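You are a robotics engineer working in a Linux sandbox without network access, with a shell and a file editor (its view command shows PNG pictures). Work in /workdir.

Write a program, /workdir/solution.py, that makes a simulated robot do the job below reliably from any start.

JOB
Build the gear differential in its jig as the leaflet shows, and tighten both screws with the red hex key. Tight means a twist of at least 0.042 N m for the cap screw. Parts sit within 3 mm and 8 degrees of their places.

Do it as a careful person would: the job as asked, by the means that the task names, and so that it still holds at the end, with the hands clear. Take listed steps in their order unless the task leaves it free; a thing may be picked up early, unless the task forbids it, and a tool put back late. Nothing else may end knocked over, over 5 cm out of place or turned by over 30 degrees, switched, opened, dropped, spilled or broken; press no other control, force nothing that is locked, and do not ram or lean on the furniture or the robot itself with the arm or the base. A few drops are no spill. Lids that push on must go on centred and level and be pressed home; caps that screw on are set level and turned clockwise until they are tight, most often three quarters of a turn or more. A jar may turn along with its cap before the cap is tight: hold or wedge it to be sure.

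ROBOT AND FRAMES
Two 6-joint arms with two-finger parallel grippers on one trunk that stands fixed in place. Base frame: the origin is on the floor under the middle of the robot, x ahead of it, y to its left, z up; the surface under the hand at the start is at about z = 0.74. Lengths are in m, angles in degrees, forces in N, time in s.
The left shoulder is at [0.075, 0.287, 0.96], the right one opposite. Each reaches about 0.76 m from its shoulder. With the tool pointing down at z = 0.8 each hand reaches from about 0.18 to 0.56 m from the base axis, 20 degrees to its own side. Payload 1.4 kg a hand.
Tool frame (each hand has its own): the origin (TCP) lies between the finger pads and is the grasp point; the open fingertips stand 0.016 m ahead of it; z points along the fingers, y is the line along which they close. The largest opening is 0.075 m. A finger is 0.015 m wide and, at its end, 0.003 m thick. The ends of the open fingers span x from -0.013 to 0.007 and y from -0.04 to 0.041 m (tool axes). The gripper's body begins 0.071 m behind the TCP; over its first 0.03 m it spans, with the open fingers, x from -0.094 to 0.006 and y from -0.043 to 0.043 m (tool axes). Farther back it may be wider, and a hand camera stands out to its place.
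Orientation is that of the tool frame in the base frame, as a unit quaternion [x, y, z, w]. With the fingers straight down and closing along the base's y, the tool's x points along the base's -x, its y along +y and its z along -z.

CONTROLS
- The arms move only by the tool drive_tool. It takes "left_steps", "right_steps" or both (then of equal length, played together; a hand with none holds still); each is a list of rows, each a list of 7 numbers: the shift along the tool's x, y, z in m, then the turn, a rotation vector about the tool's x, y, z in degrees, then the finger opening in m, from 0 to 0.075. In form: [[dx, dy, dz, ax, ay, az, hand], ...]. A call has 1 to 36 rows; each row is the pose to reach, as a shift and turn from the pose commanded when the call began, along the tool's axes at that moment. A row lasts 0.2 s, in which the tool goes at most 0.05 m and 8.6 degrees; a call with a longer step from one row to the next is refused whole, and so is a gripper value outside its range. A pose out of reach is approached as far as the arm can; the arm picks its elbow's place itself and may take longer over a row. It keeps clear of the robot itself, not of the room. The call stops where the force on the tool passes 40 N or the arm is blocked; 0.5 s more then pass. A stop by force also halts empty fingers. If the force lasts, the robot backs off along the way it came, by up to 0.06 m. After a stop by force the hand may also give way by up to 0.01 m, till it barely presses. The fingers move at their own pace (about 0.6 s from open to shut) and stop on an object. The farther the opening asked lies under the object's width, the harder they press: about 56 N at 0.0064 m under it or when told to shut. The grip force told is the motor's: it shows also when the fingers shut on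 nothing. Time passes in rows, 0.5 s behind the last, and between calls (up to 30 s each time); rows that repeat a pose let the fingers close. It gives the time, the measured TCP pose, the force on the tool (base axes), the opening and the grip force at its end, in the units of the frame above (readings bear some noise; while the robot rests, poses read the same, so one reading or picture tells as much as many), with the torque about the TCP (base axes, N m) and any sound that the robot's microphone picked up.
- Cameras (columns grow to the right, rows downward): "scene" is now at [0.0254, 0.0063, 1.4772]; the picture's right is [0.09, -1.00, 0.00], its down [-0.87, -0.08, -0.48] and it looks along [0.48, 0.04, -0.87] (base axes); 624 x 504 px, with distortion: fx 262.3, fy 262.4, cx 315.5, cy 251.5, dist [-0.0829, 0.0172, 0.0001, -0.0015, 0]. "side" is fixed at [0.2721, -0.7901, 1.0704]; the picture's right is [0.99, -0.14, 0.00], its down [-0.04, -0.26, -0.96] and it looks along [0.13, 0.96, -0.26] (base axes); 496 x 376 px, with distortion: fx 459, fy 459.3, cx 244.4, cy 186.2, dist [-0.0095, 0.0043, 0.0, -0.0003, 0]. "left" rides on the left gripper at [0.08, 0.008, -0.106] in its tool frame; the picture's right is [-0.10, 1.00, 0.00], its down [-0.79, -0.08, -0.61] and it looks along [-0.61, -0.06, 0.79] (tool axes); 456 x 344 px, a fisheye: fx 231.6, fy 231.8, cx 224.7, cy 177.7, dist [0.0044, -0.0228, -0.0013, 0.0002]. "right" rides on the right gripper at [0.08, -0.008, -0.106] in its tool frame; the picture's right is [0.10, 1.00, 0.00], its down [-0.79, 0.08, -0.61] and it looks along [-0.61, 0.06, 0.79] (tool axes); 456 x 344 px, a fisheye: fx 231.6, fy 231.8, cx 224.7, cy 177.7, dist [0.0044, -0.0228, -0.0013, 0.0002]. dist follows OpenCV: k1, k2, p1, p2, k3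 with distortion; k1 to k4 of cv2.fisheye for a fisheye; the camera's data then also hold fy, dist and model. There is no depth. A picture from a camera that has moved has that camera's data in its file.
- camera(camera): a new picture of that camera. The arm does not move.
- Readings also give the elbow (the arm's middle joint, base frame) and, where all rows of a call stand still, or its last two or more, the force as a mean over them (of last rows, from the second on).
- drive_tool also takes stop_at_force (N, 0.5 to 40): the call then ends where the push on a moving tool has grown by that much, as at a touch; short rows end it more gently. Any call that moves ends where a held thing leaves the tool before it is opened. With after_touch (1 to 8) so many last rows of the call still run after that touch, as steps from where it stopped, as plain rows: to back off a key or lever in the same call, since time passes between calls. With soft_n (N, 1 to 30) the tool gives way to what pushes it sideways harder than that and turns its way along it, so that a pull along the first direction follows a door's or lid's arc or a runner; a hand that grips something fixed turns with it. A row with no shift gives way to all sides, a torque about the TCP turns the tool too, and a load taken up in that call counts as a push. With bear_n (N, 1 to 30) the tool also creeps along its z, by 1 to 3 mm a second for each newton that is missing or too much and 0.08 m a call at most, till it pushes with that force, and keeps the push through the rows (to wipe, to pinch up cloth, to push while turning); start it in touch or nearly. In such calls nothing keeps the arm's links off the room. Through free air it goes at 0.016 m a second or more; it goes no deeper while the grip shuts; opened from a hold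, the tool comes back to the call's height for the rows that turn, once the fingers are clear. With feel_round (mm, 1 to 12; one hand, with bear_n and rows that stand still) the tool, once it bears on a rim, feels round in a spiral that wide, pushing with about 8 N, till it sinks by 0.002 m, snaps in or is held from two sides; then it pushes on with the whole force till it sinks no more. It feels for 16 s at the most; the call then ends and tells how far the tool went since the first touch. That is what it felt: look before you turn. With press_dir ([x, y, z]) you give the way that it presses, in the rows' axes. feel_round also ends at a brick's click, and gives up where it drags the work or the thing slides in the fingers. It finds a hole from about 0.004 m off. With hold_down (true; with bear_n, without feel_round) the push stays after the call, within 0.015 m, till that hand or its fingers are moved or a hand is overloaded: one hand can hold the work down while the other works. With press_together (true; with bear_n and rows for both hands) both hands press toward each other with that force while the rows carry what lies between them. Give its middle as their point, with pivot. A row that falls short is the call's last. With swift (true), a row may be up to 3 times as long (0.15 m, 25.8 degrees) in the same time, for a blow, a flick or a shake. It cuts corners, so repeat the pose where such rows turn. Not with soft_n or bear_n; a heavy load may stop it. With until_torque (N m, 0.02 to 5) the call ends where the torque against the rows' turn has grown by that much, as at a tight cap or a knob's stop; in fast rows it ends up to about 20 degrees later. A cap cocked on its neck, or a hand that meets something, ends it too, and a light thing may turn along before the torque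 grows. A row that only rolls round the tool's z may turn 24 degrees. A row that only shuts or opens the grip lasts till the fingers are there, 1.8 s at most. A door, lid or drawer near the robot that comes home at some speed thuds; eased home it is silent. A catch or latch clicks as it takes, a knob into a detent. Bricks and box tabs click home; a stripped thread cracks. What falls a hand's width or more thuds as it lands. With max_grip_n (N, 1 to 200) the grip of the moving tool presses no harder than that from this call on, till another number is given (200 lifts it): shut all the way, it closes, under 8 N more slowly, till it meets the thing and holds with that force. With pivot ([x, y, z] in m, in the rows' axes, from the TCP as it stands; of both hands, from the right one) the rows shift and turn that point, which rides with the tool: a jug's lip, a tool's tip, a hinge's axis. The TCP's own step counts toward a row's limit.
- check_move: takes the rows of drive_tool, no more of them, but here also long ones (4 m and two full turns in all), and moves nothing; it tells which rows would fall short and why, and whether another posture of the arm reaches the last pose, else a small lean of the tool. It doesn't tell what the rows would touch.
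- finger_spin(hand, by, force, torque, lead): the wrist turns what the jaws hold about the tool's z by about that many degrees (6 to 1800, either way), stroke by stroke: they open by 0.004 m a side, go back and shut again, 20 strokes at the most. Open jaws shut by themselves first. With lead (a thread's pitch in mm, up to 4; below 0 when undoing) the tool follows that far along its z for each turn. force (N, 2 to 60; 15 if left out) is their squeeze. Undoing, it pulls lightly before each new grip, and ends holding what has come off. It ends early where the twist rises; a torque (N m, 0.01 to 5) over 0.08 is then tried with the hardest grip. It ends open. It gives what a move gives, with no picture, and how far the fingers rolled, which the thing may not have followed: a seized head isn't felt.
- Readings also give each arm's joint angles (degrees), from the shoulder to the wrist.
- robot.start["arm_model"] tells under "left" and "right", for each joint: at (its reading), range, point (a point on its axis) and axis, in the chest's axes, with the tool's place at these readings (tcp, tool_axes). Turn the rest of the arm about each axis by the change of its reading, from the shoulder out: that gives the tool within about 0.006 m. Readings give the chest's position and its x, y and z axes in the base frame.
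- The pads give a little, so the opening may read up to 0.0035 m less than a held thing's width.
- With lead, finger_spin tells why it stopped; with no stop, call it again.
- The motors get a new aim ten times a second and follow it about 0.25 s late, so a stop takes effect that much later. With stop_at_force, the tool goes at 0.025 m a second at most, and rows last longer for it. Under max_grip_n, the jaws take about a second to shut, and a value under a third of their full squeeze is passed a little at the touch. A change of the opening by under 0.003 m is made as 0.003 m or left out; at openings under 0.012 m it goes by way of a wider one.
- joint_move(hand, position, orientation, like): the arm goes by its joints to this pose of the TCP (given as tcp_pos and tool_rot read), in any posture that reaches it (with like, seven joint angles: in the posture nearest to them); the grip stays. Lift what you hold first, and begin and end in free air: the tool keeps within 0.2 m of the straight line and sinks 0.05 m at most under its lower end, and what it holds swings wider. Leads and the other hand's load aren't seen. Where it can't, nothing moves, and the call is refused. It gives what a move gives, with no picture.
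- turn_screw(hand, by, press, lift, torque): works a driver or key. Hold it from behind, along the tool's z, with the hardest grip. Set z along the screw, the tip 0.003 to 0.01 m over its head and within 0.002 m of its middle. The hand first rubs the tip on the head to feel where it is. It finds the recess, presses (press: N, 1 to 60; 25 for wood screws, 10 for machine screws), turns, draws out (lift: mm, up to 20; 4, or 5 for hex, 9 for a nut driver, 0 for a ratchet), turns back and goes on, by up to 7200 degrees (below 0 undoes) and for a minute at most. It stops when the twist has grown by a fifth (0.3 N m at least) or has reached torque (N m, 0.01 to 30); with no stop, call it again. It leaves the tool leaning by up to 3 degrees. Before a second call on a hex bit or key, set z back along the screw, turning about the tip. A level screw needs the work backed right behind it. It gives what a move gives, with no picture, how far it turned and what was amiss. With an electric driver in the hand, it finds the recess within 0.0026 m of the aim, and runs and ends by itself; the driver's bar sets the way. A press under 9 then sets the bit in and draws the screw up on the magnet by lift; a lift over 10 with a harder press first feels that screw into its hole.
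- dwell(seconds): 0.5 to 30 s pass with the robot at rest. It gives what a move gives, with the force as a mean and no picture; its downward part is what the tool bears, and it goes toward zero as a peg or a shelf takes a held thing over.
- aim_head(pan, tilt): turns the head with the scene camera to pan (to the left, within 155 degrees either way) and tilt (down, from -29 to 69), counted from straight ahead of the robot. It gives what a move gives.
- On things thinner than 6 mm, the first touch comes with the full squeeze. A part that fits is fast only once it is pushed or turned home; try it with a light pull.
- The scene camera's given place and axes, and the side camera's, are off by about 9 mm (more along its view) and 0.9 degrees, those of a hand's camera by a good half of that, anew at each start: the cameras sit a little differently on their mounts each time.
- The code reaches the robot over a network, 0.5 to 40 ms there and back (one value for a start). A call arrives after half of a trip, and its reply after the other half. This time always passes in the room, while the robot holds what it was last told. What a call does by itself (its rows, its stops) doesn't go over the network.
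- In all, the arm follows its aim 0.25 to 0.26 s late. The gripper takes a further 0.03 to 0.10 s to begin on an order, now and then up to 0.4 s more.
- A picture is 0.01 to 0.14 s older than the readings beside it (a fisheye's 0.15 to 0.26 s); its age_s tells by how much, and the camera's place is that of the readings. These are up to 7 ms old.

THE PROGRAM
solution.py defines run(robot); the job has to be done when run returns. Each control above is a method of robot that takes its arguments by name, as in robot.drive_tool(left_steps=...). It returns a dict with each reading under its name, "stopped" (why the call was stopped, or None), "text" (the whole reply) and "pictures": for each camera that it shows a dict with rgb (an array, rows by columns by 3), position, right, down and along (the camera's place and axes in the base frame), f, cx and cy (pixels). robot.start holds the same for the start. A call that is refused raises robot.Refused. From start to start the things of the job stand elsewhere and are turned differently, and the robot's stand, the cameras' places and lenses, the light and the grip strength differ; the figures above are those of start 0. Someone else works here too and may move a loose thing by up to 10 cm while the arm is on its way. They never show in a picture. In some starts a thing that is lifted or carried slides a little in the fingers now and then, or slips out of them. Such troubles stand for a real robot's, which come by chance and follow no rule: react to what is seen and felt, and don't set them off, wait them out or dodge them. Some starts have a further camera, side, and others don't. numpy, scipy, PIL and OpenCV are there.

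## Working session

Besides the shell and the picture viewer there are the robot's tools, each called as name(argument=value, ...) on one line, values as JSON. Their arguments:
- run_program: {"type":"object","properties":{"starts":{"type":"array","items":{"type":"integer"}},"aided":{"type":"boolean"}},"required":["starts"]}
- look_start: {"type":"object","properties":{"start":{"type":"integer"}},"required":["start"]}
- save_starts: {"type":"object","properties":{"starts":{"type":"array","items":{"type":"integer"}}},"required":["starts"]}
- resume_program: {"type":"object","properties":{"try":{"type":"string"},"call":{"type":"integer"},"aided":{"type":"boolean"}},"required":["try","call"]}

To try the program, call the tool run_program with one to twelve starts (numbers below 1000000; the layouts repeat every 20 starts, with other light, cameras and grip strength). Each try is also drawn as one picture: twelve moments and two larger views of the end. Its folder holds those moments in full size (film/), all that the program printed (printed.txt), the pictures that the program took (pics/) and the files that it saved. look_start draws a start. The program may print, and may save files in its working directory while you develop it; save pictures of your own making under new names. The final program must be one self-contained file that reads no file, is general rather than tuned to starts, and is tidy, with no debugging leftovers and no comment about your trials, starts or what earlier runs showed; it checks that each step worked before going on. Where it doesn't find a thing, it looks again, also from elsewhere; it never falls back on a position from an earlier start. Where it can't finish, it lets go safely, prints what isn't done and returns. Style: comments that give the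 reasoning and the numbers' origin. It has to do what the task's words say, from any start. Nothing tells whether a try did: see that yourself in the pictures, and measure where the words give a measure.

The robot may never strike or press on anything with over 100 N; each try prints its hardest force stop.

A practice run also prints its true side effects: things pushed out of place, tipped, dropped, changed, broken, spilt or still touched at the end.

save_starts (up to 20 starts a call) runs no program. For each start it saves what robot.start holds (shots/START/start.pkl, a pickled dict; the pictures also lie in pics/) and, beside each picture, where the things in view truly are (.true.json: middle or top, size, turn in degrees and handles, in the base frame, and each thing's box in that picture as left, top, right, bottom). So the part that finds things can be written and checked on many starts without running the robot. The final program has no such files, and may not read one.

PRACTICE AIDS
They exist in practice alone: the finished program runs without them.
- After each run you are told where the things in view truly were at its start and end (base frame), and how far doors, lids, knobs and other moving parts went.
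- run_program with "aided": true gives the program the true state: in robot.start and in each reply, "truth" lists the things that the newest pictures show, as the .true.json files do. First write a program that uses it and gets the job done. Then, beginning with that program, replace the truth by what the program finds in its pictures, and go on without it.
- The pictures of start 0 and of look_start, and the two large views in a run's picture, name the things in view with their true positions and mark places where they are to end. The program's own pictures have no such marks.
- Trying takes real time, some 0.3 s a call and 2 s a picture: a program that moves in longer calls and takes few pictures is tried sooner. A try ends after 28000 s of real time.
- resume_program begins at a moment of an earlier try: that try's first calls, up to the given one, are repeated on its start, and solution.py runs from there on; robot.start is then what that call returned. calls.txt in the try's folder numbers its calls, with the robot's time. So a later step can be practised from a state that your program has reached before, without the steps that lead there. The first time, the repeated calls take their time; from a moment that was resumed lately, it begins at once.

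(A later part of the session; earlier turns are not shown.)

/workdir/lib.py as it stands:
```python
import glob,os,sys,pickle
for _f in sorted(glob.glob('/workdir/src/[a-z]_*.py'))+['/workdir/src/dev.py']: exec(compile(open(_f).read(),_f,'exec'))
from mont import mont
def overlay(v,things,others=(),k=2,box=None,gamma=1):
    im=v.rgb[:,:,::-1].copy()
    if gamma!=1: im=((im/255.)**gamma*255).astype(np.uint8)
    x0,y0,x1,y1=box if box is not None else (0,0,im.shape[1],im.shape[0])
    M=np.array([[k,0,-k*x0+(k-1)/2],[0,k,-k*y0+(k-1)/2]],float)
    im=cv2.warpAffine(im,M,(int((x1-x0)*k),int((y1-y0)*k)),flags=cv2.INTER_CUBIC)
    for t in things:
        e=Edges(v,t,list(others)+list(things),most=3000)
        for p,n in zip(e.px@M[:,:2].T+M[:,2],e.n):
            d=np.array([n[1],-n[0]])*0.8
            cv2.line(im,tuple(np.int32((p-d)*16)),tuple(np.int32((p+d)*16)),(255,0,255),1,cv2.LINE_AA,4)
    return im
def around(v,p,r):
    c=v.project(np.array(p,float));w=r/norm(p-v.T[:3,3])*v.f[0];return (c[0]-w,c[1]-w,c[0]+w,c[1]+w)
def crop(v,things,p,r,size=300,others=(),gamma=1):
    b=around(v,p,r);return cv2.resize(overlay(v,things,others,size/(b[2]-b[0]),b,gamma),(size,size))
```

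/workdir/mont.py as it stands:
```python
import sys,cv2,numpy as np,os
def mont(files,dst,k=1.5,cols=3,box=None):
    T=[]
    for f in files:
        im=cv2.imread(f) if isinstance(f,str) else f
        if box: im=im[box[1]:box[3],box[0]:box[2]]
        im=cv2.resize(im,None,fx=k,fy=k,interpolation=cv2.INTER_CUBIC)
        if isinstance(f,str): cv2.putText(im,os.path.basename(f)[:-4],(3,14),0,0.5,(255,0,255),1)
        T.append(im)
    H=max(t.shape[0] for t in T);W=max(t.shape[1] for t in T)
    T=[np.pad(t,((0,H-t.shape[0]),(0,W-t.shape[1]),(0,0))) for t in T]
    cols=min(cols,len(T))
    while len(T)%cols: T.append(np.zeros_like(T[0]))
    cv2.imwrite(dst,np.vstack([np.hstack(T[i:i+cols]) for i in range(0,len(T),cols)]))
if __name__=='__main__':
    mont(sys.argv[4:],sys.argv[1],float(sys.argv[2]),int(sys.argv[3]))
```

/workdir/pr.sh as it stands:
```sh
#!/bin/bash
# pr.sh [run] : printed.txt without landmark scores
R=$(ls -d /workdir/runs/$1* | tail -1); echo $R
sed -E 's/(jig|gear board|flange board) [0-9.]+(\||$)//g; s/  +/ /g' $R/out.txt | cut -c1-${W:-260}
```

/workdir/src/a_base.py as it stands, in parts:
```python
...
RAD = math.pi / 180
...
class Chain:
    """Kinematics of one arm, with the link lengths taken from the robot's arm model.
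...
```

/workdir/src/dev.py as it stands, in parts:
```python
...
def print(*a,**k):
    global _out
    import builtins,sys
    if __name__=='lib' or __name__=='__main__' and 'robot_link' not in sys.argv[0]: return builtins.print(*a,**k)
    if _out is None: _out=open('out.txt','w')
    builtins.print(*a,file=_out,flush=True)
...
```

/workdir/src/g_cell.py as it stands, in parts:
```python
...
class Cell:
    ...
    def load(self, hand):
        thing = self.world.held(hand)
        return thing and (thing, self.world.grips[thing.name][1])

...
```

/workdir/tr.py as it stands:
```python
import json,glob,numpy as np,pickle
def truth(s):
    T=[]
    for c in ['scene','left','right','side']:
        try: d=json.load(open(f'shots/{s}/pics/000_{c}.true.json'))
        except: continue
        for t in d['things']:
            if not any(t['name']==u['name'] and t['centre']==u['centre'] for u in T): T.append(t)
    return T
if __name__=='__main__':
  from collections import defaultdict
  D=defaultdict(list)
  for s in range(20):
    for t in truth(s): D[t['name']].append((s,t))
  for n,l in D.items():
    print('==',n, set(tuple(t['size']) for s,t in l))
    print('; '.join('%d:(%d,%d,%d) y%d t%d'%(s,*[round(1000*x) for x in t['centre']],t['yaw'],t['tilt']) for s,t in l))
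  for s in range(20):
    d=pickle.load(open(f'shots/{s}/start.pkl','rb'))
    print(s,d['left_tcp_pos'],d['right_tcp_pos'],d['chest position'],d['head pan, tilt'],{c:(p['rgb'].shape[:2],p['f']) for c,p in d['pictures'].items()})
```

```bash
cd /workdir; ls runs; cat exp9.py t9.py; ls runs/025_start1 runs/023_start1; python3 -c "
from lib import *
s=pickle.load(open('shots/1/start.pkl','rb'))
c=Chain(s,'right');print(c.lo/RAD,c.hi/RAD,c.l,c.tip,c.base,c.crank/RAD)"
```

```text
002_start4
003_start0
004_start0
005_start7
006_start10
006_start7
007_start7
008_start7
009_start1
010_start1
011_start1
012_start22
012_start23
012_start24
012_start26
012_start27
012_start29
012_start31
012_start32
012_start33
012_start35
012_start37
012_start38
013_start1
014_start1
015_start1
016_start1
017_start1
018_start1
019_start1
020_start1
021_start1
022_start1
023_start1
024_start1
025_start1
026_start1
def run(robot):
    robot=Rec(robot);c=dev_resume(robot,'017_start1','felt');case=c.things['case']
    hand=c.right;thing=c.things['first screw'];seat=c.seat
    hand.grip(.012);T=hand.tool();c.world.put(thing,spread(1,1));screws(robot)
    hand.slide(lifted(T,.006),.004);hand.resync()
    hand.settle(lifted(T,.0025),T[:3,3],np.array((.5,.5,.5,2,2,2))/SC)
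    for i in range(3):
        r=hand.call('finger_spin',hand='right',by=360,lead=.7,force=8);print(r['text'].split('\n')[-3:])
        print('   POS',(gap(hand.tool(),T)*SC).round(1),hand.q/RAD,hand.opening);screws(robot)
        dev_mark(c,'spun%d'%i)
from lib import *
from tr import truth
st=pickle.load(open('shots/1/start.pkl','rb'));A={h:Arm(st,h) for h in('left','right')}
done=set()
for s in range(20):
    T=truth(s);j=[t for t in T if 'jig' in t['name']];k=[t for t in T if 'key' in t['name']]
    if not j: print(s,'no jig');continue
    j=j[0]['centre']
    out=[]
    for lean in(0,10,15,20,25,30,35,40,45):
        g=Hold(86,13.2,24,200).frame(0,lean);w=[]
        for dy in(-.0225,.0225):
            ok=[all(A['right'].joints_for(frame([j[0],j[1]+dy,z],rz(a*RAD))@g,4*RAD) is not None for z in(.815,.83)) for a in range(-180,540,5)]
            w.append(max([len(list(v))*5-5 for k_,v in itertools.groupby(ok) if k_]+[0]))
        out.append(min(w))
    print(s,j[:2],k and k[0]['centre'][:2],out)
runs/023_start1:
calls.txt
cp_stroke0.pkl
cp_stroke1.pkl
cp_stroke10.pkl
cp_stroke11.pkl
cp_stroke12.pkl
cp_stroke13.pkl
cp_stroke2.pkl
cp_stroke3.pkl
cp_stroke4.pkl
cp_stroke5.pkl
cp_stroke6.pkl
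cp_stroke7.pkl
cp_stroke8.pkl
cp_stroke9.pkl
film
film.png
log.pkl
out.txt
pics
printed.txt
solution.py
v

runs/025_start1:
calls.txt
cp_stroke0.pkl
cp_stroke1.pkl
cp_turned0.pkl
cp_turned1.pkl
film
film.png
log.pkl
out.txt
pics
printed.txt
solution.py
v
[-148.  -88.    2.  -88.  -88. -118.] [173. 118. 175.  88.  88. 118.] [0.02  0.264 0.252 0.074] [ 0.044 -0.     0.166] [ 0.06 -0.3   0.96] 13.748576234213338
```

```bash
cd /workdir; sed -n '/^def run/,$p' runs/025_start1/solution.py; ./pr.sh 026 | cut -c1-200 | grep -v '^ *settle ' | awk 'NR>=60' | grep -v lag; python3 show.py 026 -t "first screw" -r 14 -b -c 6 -s 260
```

```text
def run(robot):
    robot=Rec(robot);c=dev_resume(robot,'023_start1','stroke13');hand=c.right;key=c.things['key'];a0=c.a0;top=c.top.copy()+[.0005,0,-.0015]
    G=c.world.grips['key'][1];tip=G[:3,3]
    pose=lambda a,z:frame(top+z*Z,rz(a*RAD))@inv(G)
    arc=lambda a,b,z:[hand.joints_for(pose(t,z),1.5*RAD) for t in np.linspace(a,b,2+int(abs(a-b)/6))]
    def turn(a,b,z,F):
        path=np.array(arc(a,b,z));way=np.clip(np.diff(path,axis=0)/(.04*RAD),-1,1)
        cmd=[q+w*hand.band+hand.lead(q,-F*Z,tip) for q,w in zip(path[1:],way)]
        r=hand.play(cmd+cmd[-1:]);print('   %4d'%(a0-b),((key.T[:3,3]-top)*1e3).round(1),'lag %.2f'%wrap(math.atan2(key.T[1,0],key.T[0,0])/RAD-b,360),'dq',((cmd[-1]-hand.q)/RAD).round(1),'F',r['right_ft_force'],'T',r['right_wrist_torque'][2],[l for l in r['text'].split('\n') if 'sound' in l or 'crack' in l])
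    for n in range(2):
        J=hand.chain.jacobian(hand.q);v=np.cross(J[3:,1],top-hand.chain.links(hand.q)[1][1]);off=v/v[2]*.002
        for i in range(2):
            c.look(hand);hand.settle(lifted(pose(a0,0),off),top+off,np.array((.3,.3,1,1,1,4))/SC,5)
        print('settled',((key.T[:3,3]-top-off)*1e3).round(1))
        q=hand.q.copy();dq=np.zeros(6);dq[1]=hand.band[1]+.003/abs(v[2])
        hand.play([q+dq*.8+hand.lead(q,-2*Z,tip),q+dq+hand.lead(q,-5*Z,tip)]);print('down',((key.T[:3,3]-top)*1e3).round(1),hand.force)
        for a in range(0,190,19): turn(a0-a,a0-a-19,-.002,5)
        c.look(hand);print('end',((key.T[:3,3]-top)*1e3).round(1));dev_mark(c,'turned%d'%n)
        turn(a0-190,a0-184,-.002,0)
        hand.slide(pose(a0-184,.005),.004);print('up',((key.T[:3,3]-top)*1e3).round(1));hand.glide(arc(a0-184,a0,.005),.04);screws(robot,'scene')
        dev_mark(c,'stroke%d'%n)
up [ 0.6 -0.6 5.9]
 TRUTH [('differential case', [0.355, 0.02, 0.791], 90.0, 0), ('cap screw', [0.355, 0.042, 0.81], -158.0, 0), ('cap screw', [0.293, -0.259, 0.757], -130.0, 0), ('red hex key', [0.359, 0.04, 0.876], -3
=== CHECKPOINT stroke2 call 754 t 1155.7 real 326 cpu 3
 look 755 right ring 0.64
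 look 757 right ring 0.64|case 0.43
settled [-0.1 -0.1 0.2]
down [-0.5 -1.4 -4.3] [-0.6 -0.5 6. ]
up [-0.8 -0.8 0.7]
 TRUTH [('differential case', [0.355, 0.02, 0.791], 90.0, 0), ('cap screw', [0.293, -0.259, 0.757], -130.0, 0), ('red hex key', [0.359, 0.04, 0.876], -38.0, 1)]
=== CHECKPOINT stroke3 call 779 t 1187.8 real 390 cpu 4
[668, 671, 697, 700, 724, 730, 755, 757]
```

View /workdir/view/a.png

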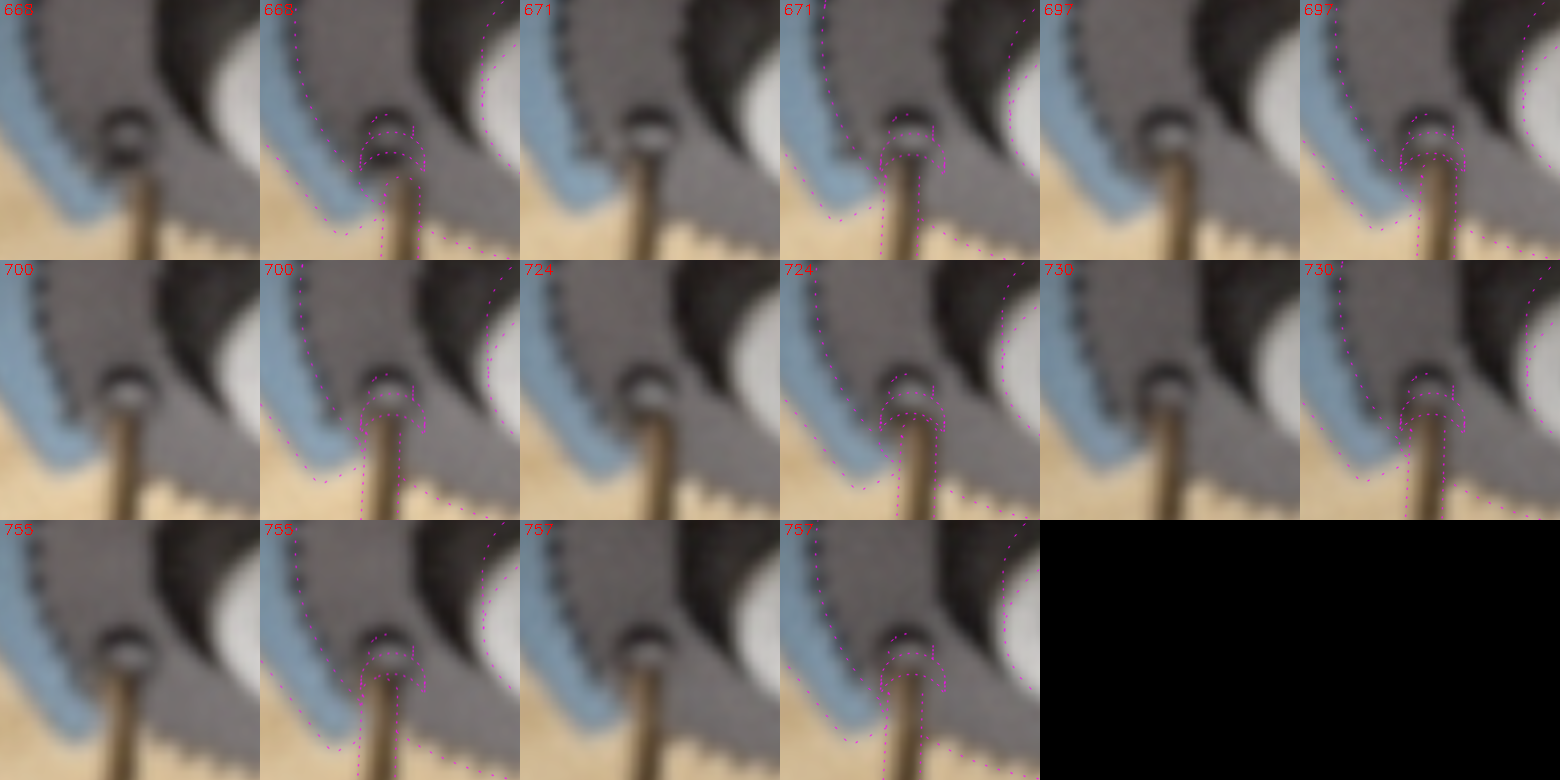

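```bash
cd /workdir; sed -n '/^def run/,$p' runs/023_start1/solution.py;  ./pr.sh 023 | cut -c1-170 | grep -v '^ *settle \|look' | head -120
```

```text
def run(robot):
    robot=Rec(robot);c=dev_resume(robot,'022_start1','over');hand=c.right;key=c.things['key'];a0=c.a0;top=c.top.copy()
    pose=lambda a,z:frame(top+z*Z,rz(a*RAD))@inv(c.world.grips['key'][1])
    arc=lambda a,b,z:[hand.joints_for(pose(t,z),1.5*RAD) for t in np.linspace(a,b,2+int(abs(a-b)/4))]
    for n in range(14):
        seat=frame(top,rz(a0*RAD))
        for i in range(2):
            c.look(hand);hand.settle(pose(a0,.002),top+.002*Z,np.array((.3,.3,1,1,1,4))/SC,5)
        tipat(c,hand,key,seat,'settled',False)
        hand.slide(pose(a0,-.004),.003);tipat(c,hand,key,seat,'down',False);b=0
        for a in (30,70,110,150,190):
            r=hand.glide(arc(a0-b,a0-a,-.007),.035);b=a;tipat(c,hand,key,frame(top,rz((a0-a)*RAD)),'%d %s'%(a,r['right_wrist_torque']),False)
        c.look(hand);tipat(c,hand,key,frame(top,rz((a0-a)*RAD)),'end',False)
        top[2]+=.6*(key.T[2,3]+.003-top[2])
        hand.glide(hand.line(pose(a0-187,.006)),.005);hand.glide(arc(a0-187,a0,.006),.035);screws(robot,'scene')
        dev_mark(c,'stroke%d'%n)
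/workdir/runs/023_start1
 TIP settled [-0.07 0.18 1.15] rot [ 0.5 -0.3 -0.1] F [0.6 0.7 0.3] roll -93
 TIP down [-0.94 0.02 -1.85] rot [ 0.2 -0.1 -0.1] F [-0.8 -0.4 0.3] roll -93
 TIP 30 [-0.01, 0.03, 0.05] [-0.63 0.84 -1.76] rot [ 0.3 -0.1 0. ] F [0.4 1. 3.2] roll -62
 TIP 70 [0.01, -0.01, 0.02] [ 0.01 1.05 -1.55] rot [ 0.3 -0.2 0.1] F [-0.5 0.4 3.2] roll -22
 TIP 110 [-0.01, 0.01, 0.0] [ 0.29 -0.78 -4.36] rot [-0.1 -0.3 0.3] F [-1.6 -1.9 0.2] roll 16
 TIP 150 [0.0, -0.03, 0.0] [ 0.36 -0.55 -4.31] rot [-0.1 -0.4 0.1] F [-1.6 -1.7 -1.2] roll 56
 TIP 190 [0.0, -0.01, 0.03] [ 0.36 -0.52 -4.63] rot [ 0.1 -0.2 0.3] F [-1.6 -0.9 -0.5] roll 97
 TIP end [-0.74 0.23 -4.35] rot [ 0.2 -0.2 0.4] F [-1.6 -0.9 -0.5] roll 97
 TRUTH [('differential case', [0.355, 0.02, 0.791], 90.0, 0), ('cap screw', [0.355, 0.042, 0.814], 54.0, 0), ('cap screw', [0.293, -0.259, 0.757], -130.0, 0), ('red hex k
=== CHECKPOINT stroke0 call 358 t 482.2 real 101 cpu 2
 TIP settled [ 0.18 -0.21 0.71] rot [0.4 0.1 4.9] F [0.3 0.1 1.1] roll -98
 TIP down [-1.34 -0.09 -1.2 ] rot [ 0.3 -0. -0.1] F [-0.7 -0.3 1.6] roll -93
 TIP 30 [-0.03, 0.04, 0.02] [-1.8 0.46 -1.32] rot [ 0.5 -0. 0. ] F [-0.8 -0.5 1.3] roll -62
 TIP 70 [-0.02, -0.01, 0.02] [ 0.67 0.83 -1.4 ] rot [ 0.5 -0.5 0.1] F [-1.4 -2. 0.9] roll -22
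 TIP 110 [-0.04, 0.02, 0.02] [ 2.13 1.21 -1.41] rot [ 0.4 -0.6 0.1] F [-0.3 0.9 3.1] roll 17
 TIP 150 [0.03, -0.01, 0.02] [ 1.91 1.23 -1.45] rot [ 0.4 -0.6 0.3] F [-0.5 -0.5 1.8] roll 56
 TIP 190 [0.02, 0.0, -0.02] [ 1.04 1.34 -1.61] rot [ 0.4 -0.6 -0. ] F [-2.2 -2.1 -0.9] roll 97
 TIP end [ 0.99 1.63 -1.41] rot [ 0.5 -0.7 -0.1] F [-2.2 -2.1 -0.9] roll 97
 TRUTH [('differential case', [0.355, 0.02, 0.791], 90.0, 0), ('cap screw', [0.355, 0.042, 0.814], -82.0, 0), ('cap screw', [0.293, -0.259, 0.757], -130.0, 0), ('red hex 
=== CHECKPOINT stroke1 call 380 t 523.7 real 159 cpu 3
 TIP settled [-0.12 -0.1 1.89] rot [0.3 0.1 1.5] F [ 0.1 0.7 -0.5] roll -95
 TIP down [-1.84 -1.22 -2.68] rot [-0.2 0.3 -0.2] F [1. 0.8 2.9] roll -93
 TIP 30 [0.01, 0.03, -0.03] [-3.06 -0.31 -2.22] rot [ 0.2 0.3 -0.2] F [0.4 1.2 1.2] roll -62
 TIP 70 [0.01, 0.02, -0.01] [ 0.3 1.99 -2.37] rot [ 0.6 -0.1 0. ] F [-0.3 -0.5 0.6] roll -22
 TIP 110 [0.01, 0.03, 0.05] [ 1.05 1.52 -2.52] rot [ 0.4 -0.5 0.1] F [-0.3 0.1 0.6] roll 17
 TIP 150 [-0.02, 0.0, 0.01] [ 1.49 0.31 -2.6 ] rot [ 0.3 -0.4 0.1] F [0.8 1.7 1.9] roll 56
 TIP 190 [0.02, -0.02, -0.02] [ 0.85 -0.06 -4.9 ] rot [-0.1 -0.2 0.2] F [ 0.2 -0.1 0.9] roll 97
 TIP end [-0.69 -0.19 -5.14] rot [-0.2 -0.1 0.2] F [ 0.2 -0.1 0.9] roll 97
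 TRUTH [('differential case', [0.355, 0.02, 0.791], 90.0, 0), ('cap screw', [0.355, 0.042, 0.814], 165.0, 0), ('cap screw', [0.293, -0.259, 0.757], -130.0, 0), ('red hex 
=== CHECKPOINT stroke2 call 395 t 554.8 real 204 cpu 3
 TIP settled [-0.1 0.14 2.35] rot [0. 0.2 2.3] F [-0.9 -0.9 -0.3] roll -95
 TIP down [-1.36 -0.97 -1.47] rot [ 0.1 0.1 -0.4] F [-1. -0.9 -0.6] roll -93
 TIP 30 [-0.01, 0.04, -0.01] [-2.36 0.11 -1.47] rot [ 0.4 0.1 -0.1] F [-0.5 -1.6 1.5] roll -62
 TIP 70 [-0.03, -0.01, 0.01] [-0.19 0.17 -3.83] rot [ 0.1 -0.1 -0.1] F [0.9 0.5 3.3] roll -22
 TIP 110 [-0.01, 0.01, 0.02] [ 0.46 -0.84 -3.87] rot [-0. -0.2 0.1] F [-1.2 -1.9 0.4] roll 17
 TIP 150 [0.02, 0.02, 0.0] [ 0.7 -0.68 -4.18] rot [ 0.1 -0.4 0.1] F [-1.1 -0.9 0. ] roll 56
 TIP 190 [-0.02, 0.01, -0.02] [ 0.7 -0.62 -4.29] rot [ 0. -0.3 0. ] F [-0.8 -1.5 -1. ] roll 97
 TIP end [-0.41 -0.35 -4.18] rot [ 0.1 -0.3 0.1] F [-0.8 -1.5 -1. ] roll 97
 TRUTH [('differential case', [0.355, 0.02, 0.791], 90.0, 0), ('cap screw', [0.293, -0.259, 0.757], -130.0, 0), ('red hex key', [0.355, 0.039, 0.875], -38.0, 0)]
=== CHECKPOINT stroke3 call 412 t 588.5 real 251 cpu 4
 TIP settled [-0.83 0.01 0.33] rot [-0.3 -0. 3.1] F [-1.1 -0.1 -0.2] roll -96
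 TIP down [ 0.55 0.49 -3.39] rot [-0.1 -0.1 -0.3] F [-0.1 0.1 0.5] roll -93
 TIP 30 [-0.04, -0.04, 0.0] [ 0.39 0.67 -3.54] rot [ 0.2 -0.3 0.1] F [ 1.6 -0.2 1.9] roll -62
 TIP 70 [0.02, 0.0, 0.01] [ 0.72 -0.02 -3.3 ] rot [ 0.2 -0.5 0.1] F [0.4 0.8 2.1] roll -22
 TIP 110 [-0.02, 0.01, 0.0] [ 1.11 -0.4 -3.52] rot [ 0. -0.3 0.1] F [-0.9 0. 0.6] roll 17
 TIP 150 [0.0, -0.03, 0.02] [ 1.11 -0.26 -3.61] rot [ 0.1 -0.5 0.1] F [-1.4 -0.8 0. ] roll 56
 TIP 190 [-0.01, -0.02, 0.01] [ 0.78 0.49 -3.75] rot [-0.2 -0.2 0. ] F [0.9 0. 0.9] roll 97
 TIP end [-0.53 -0.03 -3.84] rot [-0.2 -0.1 0.1] F [0.9 0. 0.9] roll 97
 TRUTH [('differential case', [0.355, 0.02, 0.791], 90.0, 0), ('cap screw', [0.293, -0.259, 0.757], -130.0, 0), ('red hex key', [0.357, 0.039, 0.878], -38.0, 0)]
=== CHECKPOINT stroke4 call 434 t 628.6 real 305 cpu 5
 TIP settled [-0.07 -0.13 2.45] rot [0.3 0.5 1.9] F [-0.9 -0.7 -1.2] roll -95
 TIP down [-2.15 -1.3 -0.92] rot [-0.1 0.2 -0.4] F [0.7 1.4 3.5] roll -93
 TIP 30 [-0.01, 0.03, 0.01] [-3.28 -0.6 -1.38] rot [ 0.2 0.4 -0.3] F [-0.7 -1.9 2.2] roll -62
 TIP 70 [-0.01, 0.06, 0.0] [-2.69 0.95 -1.35] rot [0.6 0.2 0.3] F [-0.8 -1.7 3.2] roll -22
 TIP 110 [-0.01, 0.0, 0.02] [ 2.18 0.44 -1.27] rot [ 0.4 -0.7 0.3] F [-0.5 -0.1 0.9] roll 16
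 TIP 150 [0.0, 0.01, 0.01] [ 0.35 0.13 -1.29] rot [ 0.3 -0.4 0.3] F [-1.4 -2.2 -0.3] roll 56
 TIP 190 [0.0, 0.0, 0.01] [ 0.05 0.54 -1.38] rot [ 0.3 -0.3 0.1] F [-0.5 -0.9 -0.4] roll 97
 TIP end [-1.23 1.08 -1.28] rot [ 0.4 -0.3 0.1] F [-0.5 -0.9 -0.4] roll 97
 TRUTH [('differential case', [0.355, 0.02, 0.791], 90.0, 0), ('cap screw', [0.293, -0.259, 0.757], -130.0, 0), ('red hex key', [0.357, 0.039, 0.877], -37.0, 0)]
=== CHECKPOINT stroke5 call 456 t 669.8 real 355 cpu 6
 TIP settled [-0. 0.21 2.69] rot [0. 0.5 2. ] F [-0.4 -0.7 -1.1] roll -95
 TIP down [-2.32 -0.11 -2.32] rot [ 0.1 0.4 -0.1] F [-0.5 -0.2 1.1] roll -93
 TIP 30 [-0.02, 0.0, -0.02] [-2.16 1.29 -2.5 ] rot [0.5 0.2 0.1] F [-1.7 -1.2 0.7] roll -62
 TIP 70 [0.02, 0.02, 0.02] [-0.51 2.18 -2.36] rot [ 0.6 -0.1 0.1] F [-1.8 0. 1.9] roll -22
 TIP 110 [-0.02, -0.01, 0.02] [ 1.08 1.42 -2.7 ] rot [ 0.3 -0.5 0.1] F [1. 0. 0.8] roll 17
 TIP 150 [-0.02, 0.0, 0.01] [ 0.35 0.22 -2.33] rot [ 0.2 -0.4 0.1] F [0.2 0.1 1.4] roll 56
 TIP 190 [-0.04, 0.03, 0.01] [-1.21 1.25 -2.61] rot [ 0.3 -0.2 0.1] F [-1.2 -1. 0.1] roll 97
 TIP end [-2.05 1.16 -2.48] rot [ 0.3 -0.1 0.1] F [-1.2 -1. 0.1] roll 97
 TRUTH [('differential case', [0.355, 0.02, 0.791], 90.0, 0), ('cap screw', [0.293, -0.259, 0.757], -130.0, 0), ('red hex key', [0.357, 0.04, 0.877], -38.0, 0)]
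=== CHECKPOINT stroke6 call 475 t 705.9 real 400 cpu 7
 TIP settled [ 0.06 -0.13 1.86] rot [0.2 0.2 1.8] F [ 1.3 -0.3 -0.7] roll -95
 TIP down [-1.24 -2.34 -2.74] rot [-0.4 0.3 -0.4] F [1.4 0.8 2.1] roll -93
 TIP 30 [-0.04, -0.01, 0.0] [-1.98 -0.79 -2.96] rot [ 0.1 0.3 -0.2] F [0.3 0.7 1.7] roll -62
 TIP 70 [0.01, 0.01, 0.01] [-2.32 0.25 -3.04] rot [0.3 0.2 0.1] F [-2.4 -1.9 0.3] roll -22
 TIP 110 [-0.03, 0.02, -0.04] [-0.76 -0.7 -2.96] rot [-0.1 -0.2 0.1] F [0.1 0. 0.7] roll 17
 TIP 150 [0.0, -0.03, 0.02] [-0.43 -0.58 -3.22] rot [ 0.1 -0.3 0.2] F [-2.3 -1.3 0.8] roll 56
 TIP 190 [-0.02, -0.03, 0.0] [-0.17 1.06 -3.4 ] rot [ 0.3 -0.2 0.1] F [-1.9 -1.7 -0.6] roll 97
 TIP end [-0.99 1.69 -3.16] rot [ 0.4 -0.2 0.2] F [-1.9 -1.7 -0.6] roll 97
 TRUTH [('differential case', [0.355, 0.02, 0.791], 90.0, 0), ('cap screw', [0.293, -0.259, 0.757], -130.0, 0), ('red hex key', [0.356, 0.039, 0.877], -37.0, 0)]
=== CHECKPOINT stroke7 call 490 t 737.0 real 447 cpu 8
 TIP settled [-0.07 0.12 3.27] rot [-0.3 -0.2 2. ] F [ 0.8 -0.4 0.2] roll -95
 TIP down [-1.02 -1.43 -3.06] rot [-0.3 0.3 -0.2] F [-0.2 -1.1 -0.1] roll -93
 TIP 30 [-0.06, 0.02, -0.01] [-1.19 -0.34 -3.12] rot [ 0.3 -0. 0. ] F [-0.9 -0.2 1.6] roll -62
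 TIP 70 [0.0, 0.03, -0.02] [ 2.61 0.21 -3.02] rot [ 0.2 -0.8 0.1] F [-0.8 -1.3 0.6] roll -22
 TIP 110 [0.01, -0.05, -0.05] [ 1.08 -0.48 -4.26] rot [ 0. -0.4 0. ] F [-1.9 -0.5 0.5] roll 17
 TIP 150 [-0.02, -0.02, 0.07] [ 0.97 -0.48 -4.69] rot [-0. -0.7 0.1] F [-0.4 -0.5 -1.2] roll 56
 TIP 190 [-0.01, 0.04, 0.04] [ 1.42 -0.63 -4.89] rot [-0.2 -0.3 -0. ] F [-0.4 0.1 0.7] roll 97
 TIP end [ 0.18 -0.92 -4.82] rot [-0.3 -0.2 0.1] F [-0.4 0.1 0.7] roll 97
 TRUTH [('differential case', [0.355, 0.02, 0.791], 90.0, 0), ('cap screw', [0.355, 0.042, 0.812], 116.0, 0), ('cap screw', [0.293, -0.259, 0.757], -130.0, 0), ('red hex 
=== CHECKPOINT stroke8 call 512 t 777.0 real 505 cpu 9
 TIP settled [-0.1 -0.07 2.3 ] rot [0.3 0.2 2.7] F [-0.3 0.2 -0.4] roll -96
 TIP down [-0.76 0.08 -1.93] rot [ 0.2 0.3 -0.3] F [1.2 1.5 2.5] roll -93
 TIP 30 [-0.05, 0.03, 0.01] [-0.58 0.31 -1.92] rot [ 0.2 0.3 -0.3] F [-0.4 0.8 2.3] roll -62
 TIP 70 [0.04, 0.0, 0.02] [ 0.85 0.95 -4.16] rot [ 0.2 -0.1 0.1] F [ 0.5 0.4 -0.2] roll -22
 TIP 110 [-0.02, 0.02, 0.04] [ 1.28 0.43 -4.63] rot [-0. -0.2 -0. ] F [0.7 0.1 1.3] roll 17
 TIP 150 [-0.01, 0.0, -0.02] [ 1.64 -0.23 -4.86] rot [-0.1 -0.4 0.1] F [-0.9 -1.1 -1.3] roll 56
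 TIP 190 [0.01, 0.0, 0.01] [ 0.92 -0.41 -4.96] rot [-0. -0.3 0.1] F [ 0.6 -0.8 -0.7] roll 97
 TIP end [ 0.35 -0.72 -4.85] rot [ 0. -0.4 0.1] F [ 0.6 -0.8 -0.7] roll 97
 TRUTH [('differential case', [0.355, 0.02, 0.791], 90.0, 0), ('cap screw', [0.355, 0.042, 0.812], -66.0, 0), ('cap screw', [0.293, -0.259, 0.757], -130.0, 0), ('red hex 
=== CHECKPOINT stroke9 call 529 t 810.8 real 556 cpu 9
 TIP settled [-0.14 0.28 0.87] rot [0. 0.4 4.1] F [-1. -0.7 -0.3] roll -97
 TIP down [-0.26 -0.35 -1.63] rot [ 0.1 0.2 -0.4] F [-0.3 0.3 0.7] roll -93
 TIP 30 [-0.02, 0.04, 0.0] [-0.68 0.09 -1.2 ] rot [ 0.3 0.2 -0.2] F [-0.6 0.3 3.1] roll -62
 TIP 70 [-0.08, 0.04, 0.05] [-0.79 0.03 -1.5 ] rot [0.2 0.1 0.2] F [0.2 1.3 4.8] roll -22
 TIP 110 [0.01, 0.02, 0.03] [-0.41 0.39 -1.6 ] rot [ 0.1 -0.2 0.3] F [1.4 0.3 1. ] roll 17
 TIP 150 [-0.02, -0.02, 0.04] [ 0.98 -0.6 -2.71] rot [-0.1 -0.3 0.3] F [-0.6 -0.5 -0.4] roll 56
 TIP 190 [0.0, -0.01, -0.04] [ 0.96 -1.34 -4.42] rot [-0. -0.3 -0.2] F [-2.2 -2.6 -1.6] roll 97
 TIP end [ 0.33 -1.07 -4.1 ] rot [ 0. -0.4 -0.1] F [-2.2 -2.6 -1.6] roll 97
 TRUTH [('differential case', [0.355, 0.02, 0.791], 90.0, 0), ('cap screw', [0.355, 0.042, 0.812], 175.0, 0), ('cap screw', [0.293, -0.259, 0.757], -130.0, 0), ('red hex 
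=== CHECKPOINT stroke10 call 551 t 851.6 real 613 cpu 10
 TIP settled [ 0.05 -0.18 2.49] rot [0.3 0.3 2.7] F [-2.1 -1.7 -0.4] roll -96
 TIP down [-0.77 -0.01 -1.19] rot [ 0.1 -0. -0.4] F [0.4 1.5 3.4] roll -92
 TIP 30 [-0.04, 0.01, -0.01] [-0.82 -0.07 -1.13] rot [ 0.2 0.1 -0.1] F [-0.4 0.3 3.1] roll -62
 TIP 70 [-0.04, 0.04, -0.04] [-0.63 0.55 -1. ] rot [ 0.3 -0. 0.1] F [ 1. -0.2 3.7] roll -22
 TIP 110 [-0.01, -0.02, 0.01] [ 0.37 0.43 -1.3 ] rot [ 0.2 -0.3 0.2] F [-0.2 -1.1 1.3] roll 17
 TIP 150 [-0.01, 0.01, 0.01] [ 0.91 0.77 -1.34] rot [ 0.2 -0.4 0.1] F [-0.9 0.2 1.7] roll 56
 TIP 190 [-0.06, 0.02, 0.01] [ 1.04 0.84 -1.5 ] rot [ 0.3 -0.4 0.1] F [-0.4 0.4 0.9] roll 97
 TIP end [-0.29 0.62 -1.14] rot [ 0.3 -0.4 0.3] F [-0.4 0.4 0.9] roll 97
 TRUTH [('differential case', [0.355, 0.02, 0.791], 90.0, 0), ('cap screw', [0.293, -0.259, 0.757], -130.0, 0), ('red hex key', [0.357, 0.039, 0.876], -38.0, 1)]
```

```bash
cd /workdir; for r in 019 020 021 022; do sed -n '/^def run/,$p' runs/${r}_start1/solution.py | cut -c1-220;  W=420 ./pr.sh $r | grep -v '^ *settle \|look' | tail -14; done
```

```text
def run(robot):
    robot=Rec(robot);c=dev_resume(robot,'018_start1','key hover');hand=c.right;key=c.things['key'];seat=c.seat
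    for i in range(2):
        r=hand.call('turn_screw',hand='right',by=720,press=8,torque=0.06,lift=5);hand.aim=None
        print(r['text']);print('   POS',(gap(key.T,seat)*SC).round(1));at(c,hand,key,seat,(1,2));screws(robot);screws(robot,'scene')
        dev_mark(c,'turned%d'%i)
right_opening: 0.013
right_grip_force: 57.8
right_joint angles: [66.0, 34.0, 0.0, 122.6, -21.2, 120.8, -69.0]
right_elbow: [0.128, -0.1471, 1.179]
chest position: [-0.0001, 0.0, 0.9602]
chest axes: [[1.0, 0.0, 0.0], [0.0, 1.0, 0.0], [0.0, 0.0, 1.0]]
head pan, tilt: [11.1, 61.6]
turned: 0.0
stopped: the bit has slid off the head
 POS [ 63.1 45.1 -46.8 32.3 -43.3 -23.3]
 AT [ 63.7 44.5 -48.5 31.7 -43.4 -22.8] F [ 1.6 1.3 -1.2] open 0.013
 TRUTH [('differential case', [0.355, 0.02, 0.791], 90.0, 0), ('cap screw', [0.355, 0.042, 0.815], -156.0, 0), ('cap screw', [0.293, -0.259, 0.757], -130.0, 0), ('red hex key', [0.382, 0.069, 0.806], -61.0, 53)]
 TRUTH [('differential case', [0.355, 0.02, 0.791], 90.0, 0), ('cap screw', [0.355, 0.042, 0.815], -156.0, 0), ('cap screw', [0.293, -0.259, 0.757], -130.0, 0), ('red hex key', [0.382, 0.069, 0.806], -61.0, 53)]
=== CHECKPOINT turned1 call 357 t 510.2 real 130 cpu 2
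def run(robot):
    robot=Rec(robot);c=dev_resume(robot,'018_start1','key hover');hand=c.right;key=c.things['key'];seat=c.seat;p=seat[:3,3]
    print(hand.chain.lo/RAD,hand.chain.hi/RAD)
    goal=goal_of(c,key,seat)
    hand.slide(goal(.0025),.003);c.look(hand,key)
    hand.settle(goal(.0015),p+.0015*Z,np.array((.3,.3,1,1,1,4))/SC);tipat(c,hand,key,seat,'settled');dev_mark(c,'near')
    for z in(-.001,-.003,-.006):
        hand.slide(goal(z),.003);tipat(c,hand,key,seat,z);screws(robot)
    for a in(-20,-40,-60,-90,-120,-150,-180):
        hand.slide(about(goal(-.006),p,a),.02);tipat(c,hand,key,seat,a);screws(robot)
    dev_mark(c,'rolled')
 TIP settled [ 0.14 -0.31 0.22] rot [-0.4 -0.1 0.4] F [ 0.1 -0.8 -0.1] roll -93
=== CHECKPOINT near call 360 t 475.1 real 11 cpu 1
 TIP -0.001 [-0.7 -1.26 -3.23] rot [-0.1 0.2 -0.1] F [-1. -1.8 -0.6] roll -93
 TRUTH [('differential case', [0.355, 0.02, 0.791], 90.0, 0), ('cap screw', [0.293, -0.259, 0.757], -130.0, 0), ('red hex key', [0.355, 0.041, 0.871], -32.0, 1)]
 TIP -0.003 [-0.14 0.02 -3.31] rot [-0. 0.1 -0. ] F [-0.8 -1.2 -0.4] roll -93
 TRUTH [('differential case', [0.355, 0.02, 0.791], 90.0, 0), ('cap screw', [0.293, -0.259, 0.757], -130.0, 0), ('red hex key', [0.356, 0.042, 0.871], -32.0, 1)]
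 TIP -0.006 [-0.1 0.02 -3.36] rot [-0. 0. -0.] F [0.2 0.2 1.9] roll -93
 TRUTH [('differential case', [0.355, 0.02, 0.791], 90.0, 0), ('cap screw', [0.293, -0.259, 0.757], -130.0, 0), ('red hex key', [0.356, 0.042, 0.871], -32.0, 1)]
 TIP -20 [-0.32 0.79 -3.9 ] rot [ 0. 0. -19.9] F [-0.6 0.1 1.1] roll -73
 TRUTH [('differential case', [0.355, 0.02, 0.791], 90.0, 0), ('cap screw', [0.293, -0.259, 0.757], -130.0, 0), ('red hex key', [0.355, 0.042, 0.87], -52.0, 0)]
 TIP -40 [-0.61 1.41 -6. ] rot [ -0.2 0.3 -39.6] F [1.9 2.4 1.7] roll -54
 TRUTH [('differential case', [0.355, 0.02, 0.791], 90.0, 0), ('cap screw', [0.293, -0.259, 0.757], -130.0, 0), ('red hex key', [0.355, 0.043, 0.868], -71.0, 1)]
 TIP -60 [ 0.47 1.69 -5.93] rot [ 0.3 0.1 -59.7] F [-3.3 -3.6 -3.3] roll -36
 TRUTH [('differential case', [0.355, 0.02, 0.791], 89.0, 0), ('cap screw', [0.293, -0.259, 0.757], -130.0, 0), ('red hex key', [0.355, 0.042, 0.868], -91.0, 0)]
def run(robot):
    robot=Rec(robot);c=dev_resume(robot,'017_start1','felt');case=c.things['case']
    hand=c.right;thing=c.things['first screw'];seat=c.seat
    hand.grip(.012);T=hand.tool();c.world.put(thing,spread(1,1));screws(robot)
    hand.slide(lifted(T,.006),.004);hand.resync()
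    hand.settle(lifted(T,.0025),T[:3,3],np.array((.5,.5,.5,2,2,2))/SC)
    for i in range(3):
        r=hand.call('finger_spin',hand='right',by=360,lead=.7,force=8);print(r['text'].split('\n')[-3:])
        print('   POS',(gap(hand.tool(),T)*SC).round(1),hand.q/RAD,hand.opening);screws(robot)
        dev_mark(c,'spun%d'%i)
['fingers rolled: 137.0', 'strokes: 2', 'stopped: the grip shut on nothing']
 POS [-5.2 -0.9 17.8 1.3 2.9 26.9] [ 53.471 49.574 62.89 69.21 -4.089 -61.6 ] 0.0
 TRUTH [('differential case', [0.355, 0.02, 0.791], 89.0, 0), ('cap screw', [0.355, 0.042, 0.814], 89.0, 0), ('cap screw', [0.293, -0.259, 0.757], -130.0, 0), ('red hex key', [0.397, -0.229, 0.795], -85.0, 0)]
=== CHECKPOINT spun0 call 326 t 497.7 real 102 cpu 1
 [327 finger_spin] the jaws are shut, and hold nothing | t: 499.9 ; fingers rolled: 0.0 ; strokes: 0 ; stopped: the jaws are shut, and hold nothing
['fingers rolled: 0.0', 'strokes: 0', 'stopped: the jaws are shut, and hold nothing']
 POS [-5.3 -1. 17.8 1.3 2.9 26.9] [ 53.475 49.58 62.902 69.218 -4.084 -61.598] 0.0
 TRUTH [('differential case', [0.355, 0.02, 0.791], 89.0, 0), ('cap screw', [0.355, 0.042, 0.814], 89.0, 0), ('cap screw', [0.293, -0.259, 0.757], -130.0, 0), ('red hex key', [0.397, -0.229, 0.795], -85.0, 0)]
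=== CHECKPOINT spun1 call 328 t 499.9 real 104 cpu 1
 [329 finger_spin] the jaws are shut, and hold nothing | t: 501.9 ; fingers rolled: 0.0 ; strokes: 0 ; stopped: the jaws are shut, and hold nothing
['fingers rolled: 0.0', 'strokes: 0', 'stopped: the jaws are shut, and hold nothing']
 POS [-5.4 -1. 17.6 1.3 2.9 26.9] [ 53.483 49.56 62.965 69.189 -4.086 -61.602] 0.0
 TRUTH [('differential case', [0.355, 0.02, 0.791], 89.0, 0), ('cap screw', [0.355, 0.042, 0.814], 89.0, 0), ('cap screw', [0.293, -0.259, 0.757], -130.0, 0), ('red hex key', [0.397, -0.229, 0.795], -85.0, 0)]
=== CHECKPOINT spun2 call 330 t 501.9 real 105 cpu 1
def run(robot):
    robot=Rec(robot);c=dev_resume(robot,'017_start1','felt');case=c.things['case']
    C=lambda z,x=0:case.T@frame([x,0,z*MM])
    hand=c.right;thing=c.things['first screw'];seat=C(37.5,PITCH)
    hand.grip(.012);thing.T=seat;c.world.put(thing,spread(.3,1));hand.slide(lifted(hand.tool(),.04),.01);c.look(hand)
    key=c.things['key'];hold=Hold(86,13.2,20,200)
    grip=max((hold.frame(t,15) for t in(0,180)),key=lambda g:c.comfort(hand,key.T@g,(finger_shape(.03),),('key',)) or -99)
    def goal(back=0.0): return lifted(key.T@grip,back*unit(Z-(key.T@grip)[:3,2]))
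    hand.jaws=.03;c.travel(hand,goal(.05));c.look(hand,key);hand.slide(goal(.03));c.look(hand,key);hand.slide(goal(.002),.008);c.look(hand)
    hand.settle(goal(),apply(key.T,.086*Z),np.array((.7,.7,1,1,1,1.5))/SC);c.look(hand)
    hand.grip(0);c.world.loosen(key,spread([.7,.7,.01],[.7,.7,2]));c.look(hand,key);show(c,'key');print(key.T[:3,3],hand.opening)
    c.world.put(key,spread([.6,.6,.3],.5),hand)
    hand.slide(lifted(hand.tool(),.06),.01);c.look(hand,key);screws(robot);show(c,'key');dev_mark(c,'key held')
    top=C(37.5+18,PITCH)[:3,3]
    pose=lambda a,z:frame(top+z*Z,rz(a*RAD))@inv(c.world.grips['key'][1])
    ok=[a for a in range(-180,540,5) if hand.joints_for(pose(a,0),6*RAD) is not None];print(ok)
    runs=[[a for i,a in v] for k,v in itertools.groupby(enumerate(ok),lambda e:e[1]-5*e[0])];r=max(runs,key=len);mid=(r[0]+r[-1])/2
    a0=mid+95;c.travel(hand,pose(a0,.03));c.look(hand);hand.slide(pose(a0,.004));c.a0=a0;c.top=top;dev_mark(c,'over')
    for n in range(3):
        seat=frame(top,rz(a0*RAD))
        for i in range(2):
            c.look(hand);hand.settle(pose(a0,.002),top+.002*Z,np.array((.3,.3,1,1,1,4))/SC,5)
        tipat(c,hand,key,seat,'settled',False)
        hand.slide(pose(a0,-.003),.003);c.look(hand);tipat(c,hand,key,seat,'down',False)
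        for a in (30,70,130,190):
            r=hand.slide(pose(a0-a,-.006),.035);c.look(hand);tipat(c,hand,key,seat,'%d %s'%(a,r['right_wrist_torque']),False)
        hand.glide(hand.line(pose(a0-187,.005)),.005);hand.slide(pose(a0,.005),.035);screws(robot);screws(robot,'scene')
        dev_mark(c,'stroke%d'%n)
/workdir/runs/022_start1
 EST key [ 397.6 -228.5 794. ] yaw -85.3 axis [-0.2 0.6]
[ 0.398 -0.229 0.747] 0.013
 TRUTH [('differential case', [0.355, 0.02, 0.791], 90.0, 0), ('cap screw', [0.293, -0.259, 0.757], -130.0, 0), ('red hex key', [0.394, -0.23, 0.852], -85.0, 1)]
 EST key [ 394.2 -228.9 851. ] yaw -85.2 axis [0.7 0.8]
=== CHECKPOINT key held call 334 t 437.3 real 51 cpu 2
[-180, -175, -170, -165, -160, -155, -150, -145, -140, -135, -130, -125, -120, -115, -110, -105, -100, -95, -90, -85, -80, -75, -70, -65, -60, -55, -50, -45, -40, -35, -30, -25, 120, 125, 130, 135, 140, 145, 150, 155, 160, 165, 170, 175, 180, 185, 190, 195, 200, 205, 210, 215, 220, 225, 230, 235, 240, 245, 250, 255, 260, 265, 270, 275, 280, 285, 290, 295, 300, 305, 310, 315, 320, 325, 330, 335, 480, 485, 490, 495, 50
=== CHECKPOINT over call 337 t 443.9 real 58 cpu 3
 TIP settled [-0.27 0.15 0.9 ] rot [ 0.3 -0.2 -1.9] F [-0.3 -0.2 -0.7] roll -91
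 TIP down [ 0.34 -0. -1.55] rot [ 0.2 -0.2 -0.2] F [-0.1 -0.3 -0.2] roll -93
 TIP 30 [0.02, -0.02, -0.02] [ 0.35 -0.36 -4.17] rot [ 0.2 -0.4 -29.9] F [-0.7 1. -0.7] roll -62
 TIP 70 [-0.04, 0.03, 0.0] [ 0.3 -0.55 -3.92] rot [ -0.2 -0.2 -69.7] F [0.9 1.4 2.2] roll -22
 TIP 130 [-0.02, -0.01, 0.0] [-0.95 -0.23 -4.13] rot [ 0.4 -0.3 -130. ] F [-1.3 -0.8 0.7] roll 36
 TIP 190 [0.04, 0.0, -0.02] [-0.9 0.24 -4.36] rot [ -0.2 -0.2 170.1] F [ 0.2 -0.4 0.3] roll 97
```

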